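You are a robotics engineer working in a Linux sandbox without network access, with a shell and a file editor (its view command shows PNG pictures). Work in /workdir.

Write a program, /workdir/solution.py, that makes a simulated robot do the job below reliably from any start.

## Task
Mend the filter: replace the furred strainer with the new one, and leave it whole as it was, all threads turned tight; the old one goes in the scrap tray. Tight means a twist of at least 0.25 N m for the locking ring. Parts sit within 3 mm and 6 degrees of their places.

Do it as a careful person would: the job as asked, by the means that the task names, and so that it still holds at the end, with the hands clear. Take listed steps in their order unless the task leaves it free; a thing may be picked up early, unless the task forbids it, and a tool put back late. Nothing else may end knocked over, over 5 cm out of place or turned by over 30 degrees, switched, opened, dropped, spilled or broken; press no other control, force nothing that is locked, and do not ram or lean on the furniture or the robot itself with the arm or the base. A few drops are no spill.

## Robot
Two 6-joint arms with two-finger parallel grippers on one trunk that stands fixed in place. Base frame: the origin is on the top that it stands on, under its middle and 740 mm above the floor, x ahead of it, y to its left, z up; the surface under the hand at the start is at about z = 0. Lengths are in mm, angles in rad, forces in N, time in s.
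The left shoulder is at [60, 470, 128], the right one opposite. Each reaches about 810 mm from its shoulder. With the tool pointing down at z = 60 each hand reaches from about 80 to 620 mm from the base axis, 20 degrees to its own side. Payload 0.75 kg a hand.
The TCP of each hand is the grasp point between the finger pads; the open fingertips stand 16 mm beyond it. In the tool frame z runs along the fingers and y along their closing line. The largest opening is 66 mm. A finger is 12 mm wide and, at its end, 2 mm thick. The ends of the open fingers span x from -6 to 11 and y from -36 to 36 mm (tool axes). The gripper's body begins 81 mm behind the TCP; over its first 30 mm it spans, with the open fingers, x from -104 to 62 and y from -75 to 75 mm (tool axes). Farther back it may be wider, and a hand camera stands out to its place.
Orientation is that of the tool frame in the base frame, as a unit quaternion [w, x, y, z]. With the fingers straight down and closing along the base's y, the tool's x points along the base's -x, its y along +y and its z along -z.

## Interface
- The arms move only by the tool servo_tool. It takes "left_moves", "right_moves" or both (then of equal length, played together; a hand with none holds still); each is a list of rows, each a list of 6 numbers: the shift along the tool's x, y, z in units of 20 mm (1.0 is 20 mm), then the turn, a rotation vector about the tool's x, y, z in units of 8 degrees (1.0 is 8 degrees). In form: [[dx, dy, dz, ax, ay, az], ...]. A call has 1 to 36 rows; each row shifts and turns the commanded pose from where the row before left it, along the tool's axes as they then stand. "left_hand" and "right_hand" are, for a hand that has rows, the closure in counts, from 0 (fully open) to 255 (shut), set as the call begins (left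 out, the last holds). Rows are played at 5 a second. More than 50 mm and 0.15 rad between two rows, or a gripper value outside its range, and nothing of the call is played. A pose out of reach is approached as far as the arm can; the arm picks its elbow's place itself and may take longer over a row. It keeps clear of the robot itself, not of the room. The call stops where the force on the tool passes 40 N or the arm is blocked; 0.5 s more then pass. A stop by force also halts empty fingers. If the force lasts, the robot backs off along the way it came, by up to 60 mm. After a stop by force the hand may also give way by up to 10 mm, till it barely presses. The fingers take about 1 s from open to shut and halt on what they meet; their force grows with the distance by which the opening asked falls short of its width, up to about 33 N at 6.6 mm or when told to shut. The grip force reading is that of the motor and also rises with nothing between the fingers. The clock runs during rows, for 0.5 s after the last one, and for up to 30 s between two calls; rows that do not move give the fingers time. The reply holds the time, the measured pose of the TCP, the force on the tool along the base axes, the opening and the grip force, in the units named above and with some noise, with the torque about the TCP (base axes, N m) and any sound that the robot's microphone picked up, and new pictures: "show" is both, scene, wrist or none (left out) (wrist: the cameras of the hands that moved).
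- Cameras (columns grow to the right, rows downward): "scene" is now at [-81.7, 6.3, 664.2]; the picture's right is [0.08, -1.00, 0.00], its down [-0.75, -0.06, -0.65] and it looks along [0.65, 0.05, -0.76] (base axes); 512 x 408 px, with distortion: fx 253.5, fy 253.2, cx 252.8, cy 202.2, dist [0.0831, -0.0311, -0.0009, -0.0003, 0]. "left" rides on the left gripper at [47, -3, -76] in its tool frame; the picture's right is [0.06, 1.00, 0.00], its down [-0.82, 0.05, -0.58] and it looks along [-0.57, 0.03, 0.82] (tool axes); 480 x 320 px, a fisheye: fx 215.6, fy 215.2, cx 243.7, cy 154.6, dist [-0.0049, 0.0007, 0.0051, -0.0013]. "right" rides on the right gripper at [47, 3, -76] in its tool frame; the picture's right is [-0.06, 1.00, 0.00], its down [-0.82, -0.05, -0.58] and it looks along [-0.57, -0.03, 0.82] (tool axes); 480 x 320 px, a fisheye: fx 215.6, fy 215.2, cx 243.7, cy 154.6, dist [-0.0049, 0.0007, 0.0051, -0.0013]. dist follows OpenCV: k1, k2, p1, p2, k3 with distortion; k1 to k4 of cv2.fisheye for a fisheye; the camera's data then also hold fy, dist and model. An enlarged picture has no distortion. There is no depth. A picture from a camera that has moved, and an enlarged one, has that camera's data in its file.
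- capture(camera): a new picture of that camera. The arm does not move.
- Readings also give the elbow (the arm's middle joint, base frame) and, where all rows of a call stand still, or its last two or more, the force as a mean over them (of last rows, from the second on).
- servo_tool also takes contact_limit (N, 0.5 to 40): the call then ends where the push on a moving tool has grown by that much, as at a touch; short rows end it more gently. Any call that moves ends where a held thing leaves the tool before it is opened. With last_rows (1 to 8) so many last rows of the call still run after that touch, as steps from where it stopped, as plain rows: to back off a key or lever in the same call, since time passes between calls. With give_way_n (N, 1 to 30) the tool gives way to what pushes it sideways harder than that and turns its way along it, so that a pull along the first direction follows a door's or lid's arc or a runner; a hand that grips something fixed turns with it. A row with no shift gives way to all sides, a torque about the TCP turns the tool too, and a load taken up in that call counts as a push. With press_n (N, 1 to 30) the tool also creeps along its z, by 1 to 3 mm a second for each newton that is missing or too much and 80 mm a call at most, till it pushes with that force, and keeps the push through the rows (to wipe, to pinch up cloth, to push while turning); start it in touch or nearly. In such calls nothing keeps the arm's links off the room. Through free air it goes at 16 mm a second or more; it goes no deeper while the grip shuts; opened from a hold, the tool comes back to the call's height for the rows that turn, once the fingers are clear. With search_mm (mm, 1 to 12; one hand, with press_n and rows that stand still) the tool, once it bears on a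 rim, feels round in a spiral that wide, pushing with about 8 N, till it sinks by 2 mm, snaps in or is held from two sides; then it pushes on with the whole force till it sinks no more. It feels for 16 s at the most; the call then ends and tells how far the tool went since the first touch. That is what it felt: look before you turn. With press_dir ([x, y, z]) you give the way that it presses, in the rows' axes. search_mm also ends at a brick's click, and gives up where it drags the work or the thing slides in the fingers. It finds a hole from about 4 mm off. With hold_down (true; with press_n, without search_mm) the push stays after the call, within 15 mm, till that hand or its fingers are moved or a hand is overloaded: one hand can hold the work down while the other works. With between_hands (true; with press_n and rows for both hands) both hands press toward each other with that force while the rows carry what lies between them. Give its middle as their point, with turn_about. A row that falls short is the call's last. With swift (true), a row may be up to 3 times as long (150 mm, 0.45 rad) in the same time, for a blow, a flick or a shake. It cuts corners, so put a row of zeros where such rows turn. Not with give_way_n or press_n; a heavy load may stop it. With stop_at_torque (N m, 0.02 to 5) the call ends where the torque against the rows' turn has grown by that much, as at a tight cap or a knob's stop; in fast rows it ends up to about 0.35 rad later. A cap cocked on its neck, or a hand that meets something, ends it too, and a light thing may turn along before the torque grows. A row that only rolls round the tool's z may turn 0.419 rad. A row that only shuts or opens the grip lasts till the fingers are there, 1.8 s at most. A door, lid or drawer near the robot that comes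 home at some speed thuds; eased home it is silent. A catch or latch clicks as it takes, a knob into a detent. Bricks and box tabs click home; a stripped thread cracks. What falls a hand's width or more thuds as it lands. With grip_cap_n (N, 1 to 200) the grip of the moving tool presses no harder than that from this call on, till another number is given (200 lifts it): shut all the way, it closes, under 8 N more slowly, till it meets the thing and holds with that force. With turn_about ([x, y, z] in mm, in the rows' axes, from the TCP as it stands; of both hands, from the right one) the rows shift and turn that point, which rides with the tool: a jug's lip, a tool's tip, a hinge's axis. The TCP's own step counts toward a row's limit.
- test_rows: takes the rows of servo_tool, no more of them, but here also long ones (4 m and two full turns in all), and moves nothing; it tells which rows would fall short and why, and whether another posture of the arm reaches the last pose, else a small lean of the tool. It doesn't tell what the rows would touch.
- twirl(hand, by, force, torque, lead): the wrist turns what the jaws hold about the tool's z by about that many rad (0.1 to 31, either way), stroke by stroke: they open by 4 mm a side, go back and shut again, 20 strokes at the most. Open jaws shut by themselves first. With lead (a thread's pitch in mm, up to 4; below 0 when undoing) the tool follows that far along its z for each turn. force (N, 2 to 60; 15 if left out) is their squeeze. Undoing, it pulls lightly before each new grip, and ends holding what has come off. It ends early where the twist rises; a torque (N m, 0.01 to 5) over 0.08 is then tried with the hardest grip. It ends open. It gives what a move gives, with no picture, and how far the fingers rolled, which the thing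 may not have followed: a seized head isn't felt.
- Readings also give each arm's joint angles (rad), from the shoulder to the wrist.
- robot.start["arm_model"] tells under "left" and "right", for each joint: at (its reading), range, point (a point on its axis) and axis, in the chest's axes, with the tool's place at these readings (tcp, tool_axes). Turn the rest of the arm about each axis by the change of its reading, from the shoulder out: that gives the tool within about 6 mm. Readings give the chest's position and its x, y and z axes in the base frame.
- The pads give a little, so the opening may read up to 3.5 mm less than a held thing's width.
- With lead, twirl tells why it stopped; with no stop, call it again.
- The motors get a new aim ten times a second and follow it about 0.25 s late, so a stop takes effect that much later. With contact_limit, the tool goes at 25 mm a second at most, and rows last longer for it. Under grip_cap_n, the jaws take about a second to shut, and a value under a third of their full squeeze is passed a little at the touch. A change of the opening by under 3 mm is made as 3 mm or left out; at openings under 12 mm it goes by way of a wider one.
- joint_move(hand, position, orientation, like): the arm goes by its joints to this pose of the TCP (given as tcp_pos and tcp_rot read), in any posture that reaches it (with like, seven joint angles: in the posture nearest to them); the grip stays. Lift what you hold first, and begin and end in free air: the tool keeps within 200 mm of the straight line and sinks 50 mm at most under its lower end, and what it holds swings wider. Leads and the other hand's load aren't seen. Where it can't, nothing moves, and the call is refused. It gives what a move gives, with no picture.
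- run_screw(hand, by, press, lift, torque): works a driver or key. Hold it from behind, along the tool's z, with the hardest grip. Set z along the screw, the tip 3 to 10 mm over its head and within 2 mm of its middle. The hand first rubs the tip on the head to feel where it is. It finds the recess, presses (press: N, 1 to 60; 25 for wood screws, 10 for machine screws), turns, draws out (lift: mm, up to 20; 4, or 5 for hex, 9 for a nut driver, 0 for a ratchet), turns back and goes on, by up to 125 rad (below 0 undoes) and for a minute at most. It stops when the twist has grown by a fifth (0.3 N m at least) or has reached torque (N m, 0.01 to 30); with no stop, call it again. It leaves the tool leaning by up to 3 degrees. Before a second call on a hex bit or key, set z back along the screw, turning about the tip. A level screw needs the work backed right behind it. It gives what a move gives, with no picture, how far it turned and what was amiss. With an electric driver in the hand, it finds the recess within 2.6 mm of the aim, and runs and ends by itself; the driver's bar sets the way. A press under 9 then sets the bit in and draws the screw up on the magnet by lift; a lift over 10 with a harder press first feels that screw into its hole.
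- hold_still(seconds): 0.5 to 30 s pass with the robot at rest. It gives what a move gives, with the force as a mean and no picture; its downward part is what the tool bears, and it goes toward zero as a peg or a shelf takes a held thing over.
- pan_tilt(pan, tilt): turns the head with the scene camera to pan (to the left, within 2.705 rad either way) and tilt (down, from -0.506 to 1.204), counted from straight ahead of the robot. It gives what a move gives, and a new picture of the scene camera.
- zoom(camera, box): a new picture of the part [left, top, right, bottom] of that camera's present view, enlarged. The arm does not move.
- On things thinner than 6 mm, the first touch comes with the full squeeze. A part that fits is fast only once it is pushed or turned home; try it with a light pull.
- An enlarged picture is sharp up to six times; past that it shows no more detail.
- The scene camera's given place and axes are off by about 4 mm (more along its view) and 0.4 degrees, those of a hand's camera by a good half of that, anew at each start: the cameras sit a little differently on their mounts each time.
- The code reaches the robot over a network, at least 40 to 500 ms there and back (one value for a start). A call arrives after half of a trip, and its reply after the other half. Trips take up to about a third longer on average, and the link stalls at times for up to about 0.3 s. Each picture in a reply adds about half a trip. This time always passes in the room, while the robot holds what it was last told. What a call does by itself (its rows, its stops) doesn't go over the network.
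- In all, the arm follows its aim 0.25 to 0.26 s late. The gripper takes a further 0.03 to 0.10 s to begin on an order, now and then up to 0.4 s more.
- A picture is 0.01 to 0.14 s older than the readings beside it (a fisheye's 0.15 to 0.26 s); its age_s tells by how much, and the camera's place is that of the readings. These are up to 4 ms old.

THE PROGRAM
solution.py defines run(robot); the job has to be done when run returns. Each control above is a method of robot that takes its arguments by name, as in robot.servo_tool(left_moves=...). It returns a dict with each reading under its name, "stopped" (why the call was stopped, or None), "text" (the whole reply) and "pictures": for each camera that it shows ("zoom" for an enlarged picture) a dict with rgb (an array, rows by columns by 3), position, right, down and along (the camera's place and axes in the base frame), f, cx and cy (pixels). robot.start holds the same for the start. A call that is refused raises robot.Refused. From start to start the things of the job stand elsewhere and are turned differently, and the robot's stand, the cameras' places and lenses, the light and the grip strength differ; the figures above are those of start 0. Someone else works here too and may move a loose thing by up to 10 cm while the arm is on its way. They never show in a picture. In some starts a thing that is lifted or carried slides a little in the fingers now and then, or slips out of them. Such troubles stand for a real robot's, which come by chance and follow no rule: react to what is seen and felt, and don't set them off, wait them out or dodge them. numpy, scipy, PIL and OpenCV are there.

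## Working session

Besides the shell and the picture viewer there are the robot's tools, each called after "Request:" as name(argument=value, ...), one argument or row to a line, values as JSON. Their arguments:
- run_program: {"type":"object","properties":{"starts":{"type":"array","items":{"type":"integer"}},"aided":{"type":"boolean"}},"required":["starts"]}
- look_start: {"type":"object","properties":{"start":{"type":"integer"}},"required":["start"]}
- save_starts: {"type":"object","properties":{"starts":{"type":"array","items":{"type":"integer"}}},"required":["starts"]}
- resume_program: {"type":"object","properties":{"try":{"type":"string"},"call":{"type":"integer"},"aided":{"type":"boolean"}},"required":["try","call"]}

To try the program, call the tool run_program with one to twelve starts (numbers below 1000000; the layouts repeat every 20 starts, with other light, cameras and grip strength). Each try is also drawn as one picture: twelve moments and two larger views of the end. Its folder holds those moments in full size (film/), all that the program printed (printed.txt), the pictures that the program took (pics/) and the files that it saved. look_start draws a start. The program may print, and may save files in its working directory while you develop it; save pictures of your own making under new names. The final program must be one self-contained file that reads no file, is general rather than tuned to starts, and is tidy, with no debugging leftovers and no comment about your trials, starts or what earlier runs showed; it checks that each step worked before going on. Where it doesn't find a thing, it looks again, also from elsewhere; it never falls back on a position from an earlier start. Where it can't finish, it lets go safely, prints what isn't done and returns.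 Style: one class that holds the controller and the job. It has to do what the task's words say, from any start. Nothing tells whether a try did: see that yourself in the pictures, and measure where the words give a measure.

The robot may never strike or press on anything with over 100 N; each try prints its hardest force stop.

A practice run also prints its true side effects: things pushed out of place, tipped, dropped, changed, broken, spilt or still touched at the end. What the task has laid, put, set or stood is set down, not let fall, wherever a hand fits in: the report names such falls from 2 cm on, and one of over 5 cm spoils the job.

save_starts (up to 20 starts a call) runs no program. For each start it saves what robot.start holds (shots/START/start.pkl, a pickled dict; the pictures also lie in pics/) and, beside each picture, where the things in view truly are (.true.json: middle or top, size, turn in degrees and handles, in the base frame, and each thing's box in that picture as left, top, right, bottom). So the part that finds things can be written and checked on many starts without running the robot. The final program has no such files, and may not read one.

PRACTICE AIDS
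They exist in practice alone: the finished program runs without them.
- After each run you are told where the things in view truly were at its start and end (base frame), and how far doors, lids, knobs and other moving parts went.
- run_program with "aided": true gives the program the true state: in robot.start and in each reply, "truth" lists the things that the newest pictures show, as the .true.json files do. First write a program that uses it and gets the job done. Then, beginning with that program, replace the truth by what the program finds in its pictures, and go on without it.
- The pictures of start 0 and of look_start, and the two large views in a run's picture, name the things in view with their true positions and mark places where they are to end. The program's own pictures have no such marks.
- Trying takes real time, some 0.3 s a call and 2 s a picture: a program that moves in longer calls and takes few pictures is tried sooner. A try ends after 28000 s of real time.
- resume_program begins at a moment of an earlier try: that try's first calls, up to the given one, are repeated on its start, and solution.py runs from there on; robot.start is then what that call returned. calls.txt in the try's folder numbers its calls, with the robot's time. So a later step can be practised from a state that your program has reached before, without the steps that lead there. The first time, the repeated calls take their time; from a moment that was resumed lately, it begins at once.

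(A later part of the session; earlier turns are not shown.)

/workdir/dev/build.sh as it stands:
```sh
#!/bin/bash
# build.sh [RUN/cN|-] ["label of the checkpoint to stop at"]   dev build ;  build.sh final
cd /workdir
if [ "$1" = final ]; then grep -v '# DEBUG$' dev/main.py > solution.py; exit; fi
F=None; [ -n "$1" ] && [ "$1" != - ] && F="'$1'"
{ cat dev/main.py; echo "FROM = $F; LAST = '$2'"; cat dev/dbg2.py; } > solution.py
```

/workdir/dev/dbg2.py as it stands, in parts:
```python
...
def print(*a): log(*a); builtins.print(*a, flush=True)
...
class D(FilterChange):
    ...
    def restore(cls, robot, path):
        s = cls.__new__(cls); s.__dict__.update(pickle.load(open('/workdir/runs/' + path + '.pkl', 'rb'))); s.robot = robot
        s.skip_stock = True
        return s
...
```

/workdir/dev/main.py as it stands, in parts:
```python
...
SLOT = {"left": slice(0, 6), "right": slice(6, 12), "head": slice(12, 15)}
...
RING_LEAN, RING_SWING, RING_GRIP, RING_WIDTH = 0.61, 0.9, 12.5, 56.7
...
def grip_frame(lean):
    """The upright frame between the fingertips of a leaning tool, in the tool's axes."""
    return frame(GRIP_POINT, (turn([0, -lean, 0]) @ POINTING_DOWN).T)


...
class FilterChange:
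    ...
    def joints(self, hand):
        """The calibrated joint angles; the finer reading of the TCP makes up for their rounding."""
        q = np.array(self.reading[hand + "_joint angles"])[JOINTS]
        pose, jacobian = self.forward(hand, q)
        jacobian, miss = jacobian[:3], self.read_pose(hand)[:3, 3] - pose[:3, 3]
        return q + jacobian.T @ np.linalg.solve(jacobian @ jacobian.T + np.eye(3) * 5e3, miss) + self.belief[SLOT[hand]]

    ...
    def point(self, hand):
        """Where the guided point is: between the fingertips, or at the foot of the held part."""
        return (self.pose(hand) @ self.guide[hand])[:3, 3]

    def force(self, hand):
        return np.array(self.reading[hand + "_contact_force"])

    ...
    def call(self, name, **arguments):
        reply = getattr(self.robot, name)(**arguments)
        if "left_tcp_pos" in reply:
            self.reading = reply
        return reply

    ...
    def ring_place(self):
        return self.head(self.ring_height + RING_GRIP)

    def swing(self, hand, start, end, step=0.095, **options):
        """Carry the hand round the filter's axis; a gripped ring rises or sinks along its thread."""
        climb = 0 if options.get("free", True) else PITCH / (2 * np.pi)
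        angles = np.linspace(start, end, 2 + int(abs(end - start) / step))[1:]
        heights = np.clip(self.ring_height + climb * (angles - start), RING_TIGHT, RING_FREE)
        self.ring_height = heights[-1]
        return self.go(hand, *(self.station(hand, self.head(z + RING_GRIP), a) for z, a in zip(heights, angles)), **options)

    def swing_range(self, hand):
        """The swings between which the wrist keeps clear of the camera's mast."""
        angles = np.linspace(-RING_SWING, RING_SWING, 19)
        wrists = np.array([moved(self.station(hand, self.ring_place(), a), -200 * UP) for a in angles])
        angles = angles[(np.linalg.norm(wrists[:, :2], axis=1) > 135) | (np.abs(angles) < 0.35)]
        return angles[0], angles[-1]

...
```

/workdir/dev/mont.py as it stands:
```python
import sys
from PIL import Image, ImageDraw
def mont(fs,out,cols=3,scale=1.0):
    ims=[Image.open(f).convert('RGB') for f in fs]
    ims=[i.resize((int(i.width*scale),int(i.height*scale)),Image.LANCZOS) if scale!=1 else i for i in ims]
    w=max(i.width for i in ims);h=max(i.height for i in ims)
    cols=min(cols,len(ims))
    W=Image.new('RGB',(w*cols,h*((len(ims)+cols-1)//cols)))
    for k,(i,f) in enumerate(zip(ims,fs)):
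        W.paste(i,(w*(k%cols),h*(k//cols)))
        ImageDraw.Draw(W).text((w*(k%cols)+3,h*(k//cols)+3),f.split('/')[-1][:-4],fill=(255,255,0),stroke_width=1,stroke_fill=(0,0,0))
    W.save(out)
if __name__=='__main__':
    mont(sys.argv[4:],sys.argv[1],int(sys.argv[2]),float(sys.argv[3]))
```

```bash
cd /workdir && grep -v "stops so far" runs/029_start39/log.txt | grep -B14 -A6 "STOPPED" | cut -c1-200; grep -h "Trouble\|load .* moved\|heard" runs/029_start{3,40,41,42,43}*/log.txt | cut -c1-200; grep " twist" runs/029_start42/log.txt | tail -8;  grep " twist" runs/029_start41/log.txt | tail -8
```

```text
[75] sight left blue [-0.02  0.88 -0.07  0.11  0.01  0.21] [0.15 0.1  0.22 0.12 0.16 0.19] 0.96 n 1 dbg/075_19.jpg
[75]   surprise 0.65 
      head [395.05  58.26] yaw 59.5 err [ 2.05 -7.74] -0.5 off [-41.56 -12.01   5.27 137.53 -26.57  22.52]
[75] settle 0 [-0.39  0.6  -0.85] 
[77] stroke ring 50.2 p [0.98 0.59 0.33] F [-2.8  6.6  1.6] tw -0.17 56.9 T ring 97.0 50.0 head [393.0, 66.0] -120.0
[80] sight left blue [-0.08  0.22  0.41 -0.07 -0.03  0.29] [0.16 0.1  0.22 0.11 0.16 0.19] 0.96 n 1 dbg/080_20.jpg
[80]   surprise 0.57 
      head [394.72  58.35] yaw 59.8 err [ 1.72 -7.65] -0.2 off [-41.78 -11.22   5.38 138.21 -26.35  22.59]
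[80] settle 0 [ 0.3   0.63 -0.65] 
[82] stroke ring 50.7 p [ 0.98  1.2  -0.16] F [-3.1  6.6  1.7] tw -0.13 57.2 T ring -159.0 51.0 head [392.0, 67.0] -120.0
[85] sight left blue [ 0.09  0.97 -0.21  0.05 -0.02 -0.17] [0.16 0.1  0.22 0.11 0.16 0.19] 0.96 n 1 dbg/085_21.jpg
[85]   surprise 0.53 
      head [394.34  58.71] yaw 59.7 err [ 2.34 -8.29] -0.3 off [-42.04 -11.16   4.74 138.61 -26.88  22.6 ]
[85] settle 0 [-0.24  0.69  0.27] 
[87] STOPPED servo_tool stopped in row 18 (left hand): the force on the tool passed its limit at 40 N (the readings are from after the stop); the commanded pose is now the measured one
Trouble: the left arm was stopped: stopped in row 18 (left hand): the force on the tool passed its limit at 40 N (the readings are from after the stop); the commanded pose is now the measured one.
CHECKPOINT c2 call 87 clock 194.9 real 364 ===== stock
[96] sight scene blue [-4.51  7.18  5.75  0.03 -0.33 -8.7 ] [0.43 0.77 1.16 0.27 0.23 0.18] 0.93 n 1 dbg/096_22.jpg
      part filter [391.68  68.4    5.75] tilt [-0.12 -0.31] err [-0.4   1.21  5.25] true tilt 0
[97] sight scene white [ 0.45 -0.06  3.95  0.98 -0.84 -0.  ] [0.61 0.77 1.36 1.12 0.91 0.06] 0.48 n 1 dbg/097_23.jpg
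      part new strainer [391.83  68.43  67.71] tilt [ 0.31 -1.54] err [ 142.04 -221.62   63.69] true tilt 0
Trouble: the left arm was stopped: stopped in row 18 (left hand): the force on the tool passed its limit at 40 N (the readings are from after the stop); the commanded pose is now the measured one.
[479] twist 0.42 45.12 0.1 0.0 [ 4.  -8.3 -4. ] 
[480] twist 0.3 45.08 0.09 -0.0 [ 2.6 -4.8 -3.5] 
[481] twist 0.18 45.04 0.11 0.01 [ 2.5 -8.2 -3.7] 
[482] twist 0.06 45.0 0.21 0.11 [ 2.9 -7.2 -3.6] 
[483] twist -0.06 45.0 0.71 0.61 [-2.5  1.3  0.4] 
[484] twist -0.11 45.0 0.5 0.4 [-2.1  1.2  0. ] 
[485] twist -0.16 45.0 0.95 0.85 [-3.   1.6  0.3] 
last twists [0.21 0.71 0.5  0.95] excess [0.4  0.85]
[500] twist 0.06 45.0 0.06 -0.02 [ 6.8  7.8 -3.5] 
[501] twist -0.06 45.0 0.09 0.01 [ 1.5 -0.4 -2. ] 
[502] twist -0.18 45.0 0.12 0.03 [ 0.1 -2.1  0.1] 
[503] twist -0.3 45.0 0.41 0.32 [ 0.  -3.   1.1] 
[504] twist -0.35 45.0 0.2 0.1 [ 1.5 -1.8  0.3] 
[505] twist -0.47 45.0 0.65 0.55 [ 0.2 -4.8  0.3] 
[506] twist -0.52 45.0 0.79 0.69 [ 1.4 -3.4 -0.4] 
last twists [0.41 0.2  0.65 0.79] excess [0.55 0.69]
```

```bash
cd /workdir && grep -v "stops so far" runs/029_start39/log.txt | grep "stroke\|sight scene\|STOCK\|CHECK\|part ring" | cut -c1-170 | head -40; sed -n 84,96p runs/029_start39/calls.txt; ls runs/029_start39/film; python3 dev/mont.py /tmp/m.png 4 0.6 runs/029_start39/dbg/085_21.jpg runs/029_start39/dbg/09[6-9]_*.jpg runs/029_start39/dbg/100_*.jpg runs/029_start44/dbg/25[34]_*.jpg
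```

```text
CHECKPOINT c0 call 0 clock 0.0 real 0 ===== stock
[9] sight scene blue [-7.35  1.3   5.92  0.04 -0.34 -8.96] [0.43 0.79 1.16 0.27 0.23 0.18] 0.93 n 1 dbg/009_1.jpg
[11] sight scene red [-4.46  1.42  4.02  0.65 -0.09 -0.2 ] [0.18 0.77 1.03 0.22 0.29 0.2 ] 0.96 n 1 dbg/011_2.jpg
[13] sight scene white [-3.28 -2.45  1.27 -0.02  0.11 -3.25] [1.88 1.62 3.45 0.32 0.34 7.26] 1.0 n 1 dbg/013_3.jpg
STOCK ['old strainer', 'cap', 'bowl'] {'scrap tray': array([ 347.06, -163.64,    4.  ]), 'new strainer': array([252.72, 295.55,   2.  ])} {'left': None, 'right': None}
CHECKPOINT c1 call 13 clock 13.7 real 19 ===== unscrew
[36] stroke ring 45.6 p [ 0.66  1.06 -1.01] F [-1.6  5.4  0.4] tw -0.19 56.9 T ring -17.0 46.0 head [396.0, 63.0] -120.0
[41] stroke ring 46.1 p [ 0.81  1.11 -0.28] F [-2.7  6.3  1.2] tw -0.10 56.9 T ring 86.0 46.0 head [396.0, 63.0] -120.0
[47] stroke ring 46.7 p [ 0.09  0.75 -0.08] F [-3.2  4.9  1.1] tw -0.10 56.5 T ring -170.0 47.0 head [395.0, 64.0] -121.0
[52] stroke ring 47.3 p [ 0.74  0.6  -0.16] F [-2.6  6.4 -0.5] tw -0.14 57.2 T ring -65.0 47.0 head [395.0, 64.0] -121.0
[57] stroke ring 47.9 p [ 1.46  0.9  -0.27] F [-0.7  4.5  0.1] tw -0.16 56.9 T ring 38.0 48.0 head [395.0, 64.0] -121.0
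[62] stroke ring 48.4 p [ 0.69  1.12 -0.01] F [-2.5  6.6  0.3] tw -0.16 56.9 T ring 144.0 48.0 head [394.0, 65.0] -120.0
[67] stroke ring 49.0 p [0.65 0.85 0.14] F [-1.2  4.7  0.9] tw -0.12 57.2 T ring -112.0 49.0 head [394.0, 65.0] -121.0
[72] stroke ring 49.6 p [0.53 0.85 0.33] F [-2.2  6.4  0.5] tw -0.17 56.5 T ring -7.0 50.0 head [393.0, 66.0] -120.0
[77] stroke ring 50.2 p [0.98 0.59 0.33] F [-2.8  6.6  1.6] tw -0.17 56.9 T ring 97.0 50.0 head [393.0, 66.0] -120.0
[82] stroke ring 50.7 p [ 0.98  1.2  -0.16] F [-3.1  6.6  1.7] tw -0.13 57.2 T ring -159.0 51.0 head [392.0, 67.0] -120.0
CHECKPOINT c2 call 87 clock 194.9 real 364 ===== stock
[96] sight scene blue [-4.51  7.18  5.75  0.03 -0.33 -8.7 ] [0.43 0.77 1.16 0.27 0.23 0.18] 0.93 n 1 dbg/096_22.jpg
[97] sight scene white [ 0.45 -0.06  3.95  0.98 -0.84 -0.  ] [0.61 0.77 1.36 1.12 0.91 0.06] 0.48 n 1 dbg/097_23.jpg
[98] sight scene rust [ 0.01  0.31 -3.74  0.06  0.14 -0.  ] [0.62 0.76 1.39 1.3  1.02 0.06] 0.54 n 1 dbg/098_24.jpg
[99] sight scene blue [ 0.07  0.33  0.49 -0.35  0.01 -0.  ] [0.59 0.74 1.01 1.34 1.28 0.06] 0.95 n 1 dbg/099_25.jpg
[100] sight scene dark [ 0.55 -0.08  0.69 -1.04 -0.76  0.  ] [0.5  0.63 1.06 0.56 0.47 0.06] 0.84 n 1 dbg/100_26.jpg
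[102] sight scene red [-4.54  1.61  4.54  0.54 -0.1  -0.2 ] [0.19 0.83 1.11 0.22 0.3  0.21] 0.96 n 1 dbg/102_27.jpg
[104] sight scene white [-3.3  -2.48  1.28 -0.01  0.12 -3.23] [1.88 1.61 3.45 0.32 0.34 7.33] 1.0 n 1 dbg/104_28.jpg
STOCK ['old strainer', 'cap', 'bowl'] {'scrap tray': array([ 346.85, -163.65,    4.  ]), 'new strainer': array([252.7 , 295.52,   2.  ])} {'left': None, 'right': None}
CHECKPOINT c3 call 104 clock 206.2 real 387 ===== remove bowl
CHECKPOINT c4 call 134 clock 243.9 real 452 ===== remove cap
CHECKPOINT c5 call 163 clock 272.4 real 493 ===== remove old strainer
[191] sight scene red [-4.44  1.62  4.67  0.47 -0.12 -0.1 ] [0.18 0.79 1.06 0.23 0.3  0.2 ] 0.84 n 1 dbg/191_53.jpg
CHECKPOINT c6 call 206 clock 319.3 real 556 ===== install new strainer
CHECKPOINT c7 call 250 clock 363.9 real 620 ===== install cap
CHECKPOINT c8 call 288 clock 401.4 real 678 ===== install bowl
CHECKPOINT c9 call 364 clock 472.2 real 837 ===== tighten
[383] stroke ring 50.4 p [-0.47  0.27 -0.63] F [-6.2  5.3  0.3] tw 0.13 56.2 T ring -180.0 50.0 head [391.0, 68.0] -120.0
[391] stroke ring 49.9 p [-1.33 -0.85  0.07] F [-5.3  4.6  0.9] tw 0.08 57.2 T ring 76.0 50.0 head [391.0, 68.0] -120.0
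[399] stroke ring 49.3 p [-0.83 -0.94  0.18] F [-6.7  5.9  1.1] tw 0.08 56.9 T ring -29.0 49.0 head [391.0, 68.0] -120.0
[407] stroke ring 48.7 p [-0.81 -0.66  0.29] F [-5.3  6.   0. ] tw 0.04 56.5 T ring -134.0 49.0 head [391.0, 68.0] -121.0
[415] stroke ring 48.1 p [-1.3  -0.87  1.46] F [-5.7  5.2  1.5] tw 0.09 57.2 T ring 122.0 48.0 head [391.0, 68.0] -121.0
[423] stroke ring 47.6 p [-1.3  -0.64  0.7 ] F [-5.1  4.2  1.7] tw 0.11 56.5 T ring 18.0 47.0 head [390.0, 68.0] -121.0
[431] stroke ring 47.0 p [-0.82 -0.27 -0.08] F [-6.3  4.9  0.6] tw 0.16 56.9 T ring -87.0 47.0 head [390.0, 68.0] -121.0
84 189.0 s servo_tool
85 189.1 s zoom
86 190.8 s servo_tool
87 194.9 s servo_tool
88 195.8 s servo_tool
89 196.8 s servo_tool
90 202.5 s servo_tool
91 203.4 s servo_tool
92 204.2 s servo_tool
93 205.1 s servo_tool
94 206.2 s pan_tilt
95 206.4 s capture
96 207.3 s zoom
00_0s.png
01_16s.png
02_68s.png
03_111s.png
04_161s.png
05_209s.png
06_305s.png
07_427s.png
08_528s.png
09_628s.png
10_698s.png
11_701s.png
```

View /tmp/m.png

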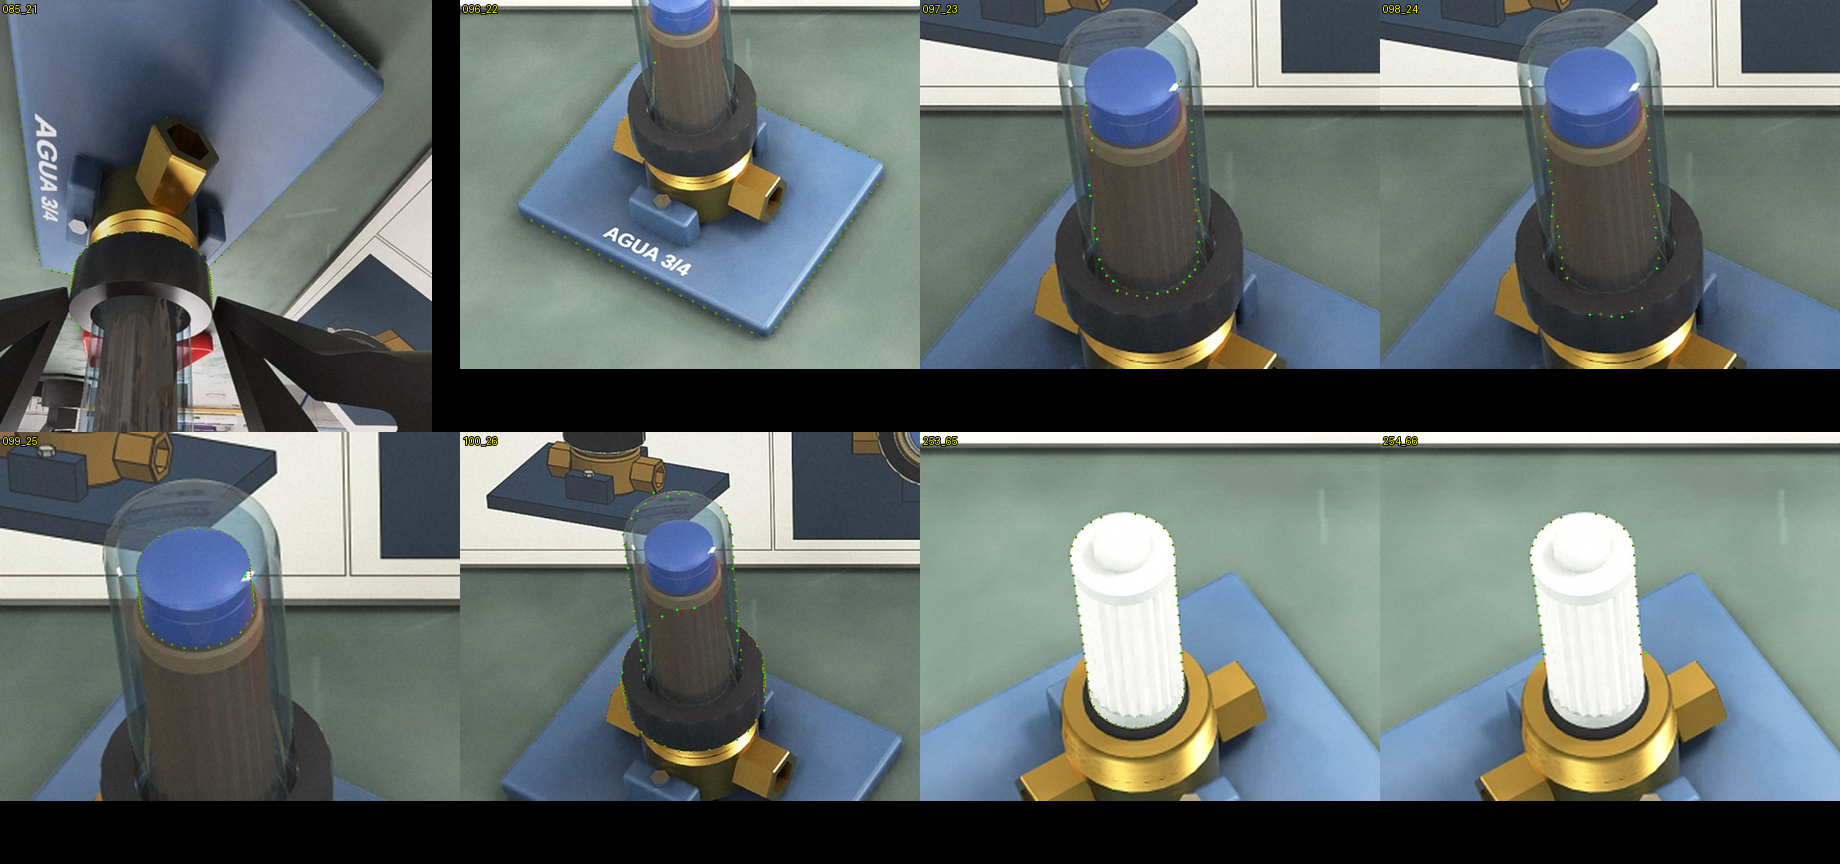

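```bash
cd /workdir && cat > solution.py <<'E'
def run(robot):
    print(robot.start['text'][:1500])
    r = robot.capture(camera='left')
    print([(t['name'], t['centre'], t['tilt'], t['yaw']) for t in r['truth'] if 'centre' in t])
    robot.capture(camera='scene')
E
```

```text
(no output)
```

Request:
resume_program(
  try="029_start39",
  call=87,
  aided=true,
)

```text
start 39: the program ran to its end; ended at 195 s after 2 calls; force stops 1, the hardest at 40 N; side effects: wf ring is still touched; picture: runs/030_start39/film.png
truly, at the start (base frame, mm): inlet filter head middle [396.0, 63.0, 36.0], turned -120.0 degrees; new strainer middle [250.0, 289.0, 43.0], turned -91.0 degrees; centring cap middle [396.0, 63.0, 136.0], turned -120.0 degrees; filter bowl middle [396.0, 63.0, 103.0], turned -120.0 degrees; locking ring middle [396.0, 63.0, 54.0], turned -120.0 degrees; furred strainer middle [396.0, 63.0, 97.0], turned -120.0 degrees; scrap top [345.0, -163.0, 4.0], turned -112.0 degrees; cartridge tray middle [311.0, 343.0, 7.0], turned -91.0 degrees; scrap tray middle [345.0, -163.0, 13.0], turned -112.0 degrees; filter leaflet middle [605.0, 90.0, 133.0], turned -90.0 degrees
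truly, at the end (base frame, mm): inlet filter head middle [392.0, 68.0, 36.0], turned -120.0 degrees; new strainer middle [250.0, 289.0, 43.0], turned -91.0 degrees; centring cap middle [391.0, 68.0, 136.0], turned -120.0 degrees; filter bowl middle [392.0, 68.0, 103.0], turned -119.0 degrees; locking ring middle [392.0, 68.0, 63.0], turned -100.0 degrees; furred strainer middle [392.0, 68.0, 97.0], turned -119.0 degrees; scrap top [345.0, -163.0, 4.0], turned -112.0 degrees; filter leaflet middle [605.0, 90.0, 133.0], turned -90.0 degrees; scrap tray middle [345.0, -163.0, 13.0], turned -112.0 degrees; cartridge tray middle [311.0, 343.0, 7.0], turned -91.0 degrees
clock: 194.9
left_tcp_pos: [384.2, 56.9, 72.3]
left_tcp_rot: [0.293, 0.423, 0.855, -0.068]
left_contact_force: [-0.1, 0.2, -0.4]
left_moment: [-0.06, -0.03, 0.01]
left_opening: 56.2
left_finger_force: 33.1
left_joint angles: [0.965, 0.344, 0.0, 1.768, -0.361, 0.464, 0.325]
left_elbow: [148.8, 341.0, 390.8]
right_tcp_pos: [312.3, -427.7, 247.8]
right_tcp_rot: [0.174, -0.083, 0.981, 0.027]
right_contact_force: [-0.2, -0.2, 0.3]
right_moment: [-0.01, 0.0, 0.03]
right_opening: 65.9
right_finger_force: 0.1
right_joint angles: [0.14, -0.571, 0.0, 2.066, 0.037, 1.295, -0.033]
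right_elbow: [-51.0, -486.0, 413.0]
left joints allow a turn about the tool's z of: [3.316, -2.618]
chest position: [-0.1, 0.1, 128.3]
chest axes: [[1.0, 0.0, 0.0], [0.0, 1.0, 0.0], [0.0, 0.0, 1.0]]
head pan, tilt: [0.0, 0.998]
stops so far: 1, the hardest at 40 N
stopped in row 18 (left hand): the force on the tool passed its limit at 40 N (the readings are from after the stop); the commanded pose is now the measured one
[('inlet filter head', [392.0, 68.0, 36.0], 0, -120.0), ('new strainer', [250.0, 289.0, 43.0], 0, -91.0), ('centring cap', [391.0, 68.0, 136.0], 0, -120.0), ('filter bowl', [392.0, 68.0, 103.0], 0, -119.0), ('locking ring', [392.0, 68.0, 63.0], 1, -100.0), ('furred strainer', [392.0, 68.0, 97.0], 0, -119.0), ('filter leaflet', [605.0, 90.0, 133.0], 0, -90.0), ('scrap tray', [345.0, -163.0, 13.0], 0, -112.0), ('cartridge tray', [311.0, 343.0, 7.0], 0, -91.0)]
```

```bash
cd /workdir && cat > dev/x31.py <<'E'

def run(robot):
    d = D.restore(robot, '029_start39/c2')
    d.reading = robot.start; hand = 'left'; d.ncall = 86
    d.aim[hand] = d.joints(hand) - d.belief[SLOT[hand]] + d.lag[hand][:, 0]
    d.guide[hand] = grip_frame(RING_LEAN); d.ring_height = 50.7
    low, high = d.swing_range(hand)
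    angles = np.linspace(low, high, 20)
    for a, b in zip([angles[0], *angles[8:-1]], angles[8:]):
        try: d.swing(hand, a, b, free=False)
        except RuntimeError as e: print(e); break
        r = d.reading; d.call('zoom', camera=hand, box=[100, 50, 400, 300]); t = d.truth['locking ring']
        print('%.2f' % b, d.force(hand), r[hand + '_moment'], 'p', d.point(hand) - d.ring_place(), r[hand + '_joint angles'], t['centre'], t['tilt'], t['yaw'])
E
dev/build.sh - && cat dev/x31.py >> solution.py
```

```text
(no output)
```

Request:
resume_program(
  try="029_start39",
  call=86,
  aided=true,
)

```text
start 39: the program ran to its end; ended at 207 s after 24 calls; force stops 0; side effects: wf ring is still touched; picture: runs/031_start39/film.png
truly, at the start (base frame, mm): inlet filter head middle [396.0, 63.0, 36.0], turned -120.0 degrees; new strainer middle [250.0, 289.0, 43.0], turned -91.0 degrees; centring cap middle [396.0, 63.0, 136.0], turned -120.0 degrees; filter bowl middle [396.0, 63.0, 103.0], turned -120.0 degrees; locking ring middle [396.0, 63.0, 54.0], turned -120.0 degrees; furred strainer middle [396.0, 63.0, 97.0], turned -120.0 degrees; scrap top [345.0, -163.0, 4.0], turned -112.0 degrees; cartridge tray middle [311.0, 343.0, 7.0], turned -91.0 degrees; scrap tray middle [345.0, -163.0, 13.0], turned -112.0 degrees; filter leaflet middle [605.0, 90.0, 133.0], turned -90.0 degrees
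truly, at the end (base frame, mm): inlet filter head middle [393.0, 67.0, 36.0], turned -120.0 degrees; new strainer middle [250.0, 289.0, 43.0], turned -91.0 degrees; centring cap middle [393.0, 67.0, 136.0], turned -120.0 degrees; filter bowl middle [393.0, 67.0, 103.0], turned -120.0 degrees; locking ring middle [393.0, 67.0, 61.0], turned -55.0 degrees; furred strainer middle [393.0, 67.0, 97.0], turned -120.0 degrees; scrap top [345.0, -163.0, 4.0], turned -112.0 degrees; filter leaflet middle [605.0, 90.0, 133.0], turned -90.0 degrees; scrap tray middle [345.0, -163.0, 13.0], turned -112.0 degrees; cartridge tray middle [311.0, 343.0, 7.0], turned -91.0 degrees
-0.14 [ 2.1 -3.7  1.5] [0.04, 0.2, -0.09] p [ 1.32 -0.86  0.23] [0.888, 0.353, 0.0, 1.759, 0.106, 0.475, -0.394] [392.0, 67.0, 61.0] 0 -115.0
-0.05 [ 2.8 -5.1  0.6] [0.05, 0.09, -0.06] p [ 1.19 -0.54  0.1 ] [0.915, 0.347, 0.0, 1.768, -0.051, 0.45, -0.157] [392.0, 67.0, 61.0] 0 -110.0
0.05 [ 3.2 -5.2 -0.8] [-0.11, -0.08, -0.05] p [ 1.26 -0.46  0.25] [0.942, 0.347, 0.0, 1.77, -0.22, 0.449, 0.096] [392.0, 67.0, 61.0] 0 -105.0
0.14 [-4.   6.   4.1] [-0.12, 0.0, -0.04] p [ 1.71 -1.12  0.37] [0.97, 0.354, 0.0, 1.756, -0.389, 0.476, 0.347] [393.0, 67.0, 61.0] 1 -99.0
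0.24 [-4.3  5.   3.8] [-0.14, 0.04, -0.08] p [ 1.78 -0.92  0.34] [0.997, 0.361, 0.0, 1.744, -0.517, 0.511, 0.557] [393.0, 67.0, 61.0] 1 -94.0
0.33 [-4.2  5.6  4.8] [-0.08, 0.02, -0.08] p [ 1.87 -1.01  0.05] [1.021, 0.374, 0.0, 1.724, -0.618, 0.564, 0.749] [393.0, 67.0, 61.0] 1 -88.0
0.43 [-3.8  4.5  4.1] [-0.14, 0.06, -0.05] p [ 1.83 -0.72  0.03] [1.045, 0.387, 0.0, 1.702, -0.698, 0.623, 0.906] [393.0, 67.0, 61.0] 1 -83.0
0.52 [-3.1  4.4  5.4] [-0.12, 0.04, -0.1] p [ 1.63 -0.58 -0.07] [1.065, 0.407, 0.0, 1.67, -0.742, 0.689, 1.031] [393.0, 67.0, 61.0] 1 -77.0
0.62 [-5.9  5.9  5.3] [-0.13, 0.06, -0.1] p [ 1.95 -0.54 -0.13] [1.082, 0.428, 0.0, 1.635, -0.775, 0.757, 1.145] [393.0, 67.0, 61.0] 1 -72.0
0.71 [-3.7  6.   5.5] [-0.11, 0.05, -0.06] p [ 1.97 -0.3  -0.27] [1.101, 0.452, 0.0, 1.595, -0.799, 0.833, 1.25] [393.0, 67.0, 61.0] 1 -66.0
0.81 [-5.3  6.9  5.5] [-0.12, 0.04, -0.08] p [ 1.84  0.03 -0.46] [1.115, 0.478, 0.0, 1.553, -0.812, 0.904, 1.337] [393.0, 67.0, 61.0] 1 -61.0
0.90 [-4.7  7.8  5.5] [-0.11, -0.01, -0.12] p [ 1.95  0.05 -0.5 ] [1.127, 0.51, 0.0, 1.497, -0.815, 0.988, 1.414] [393.0, 67.0, 61.0] 1 -55.0
```

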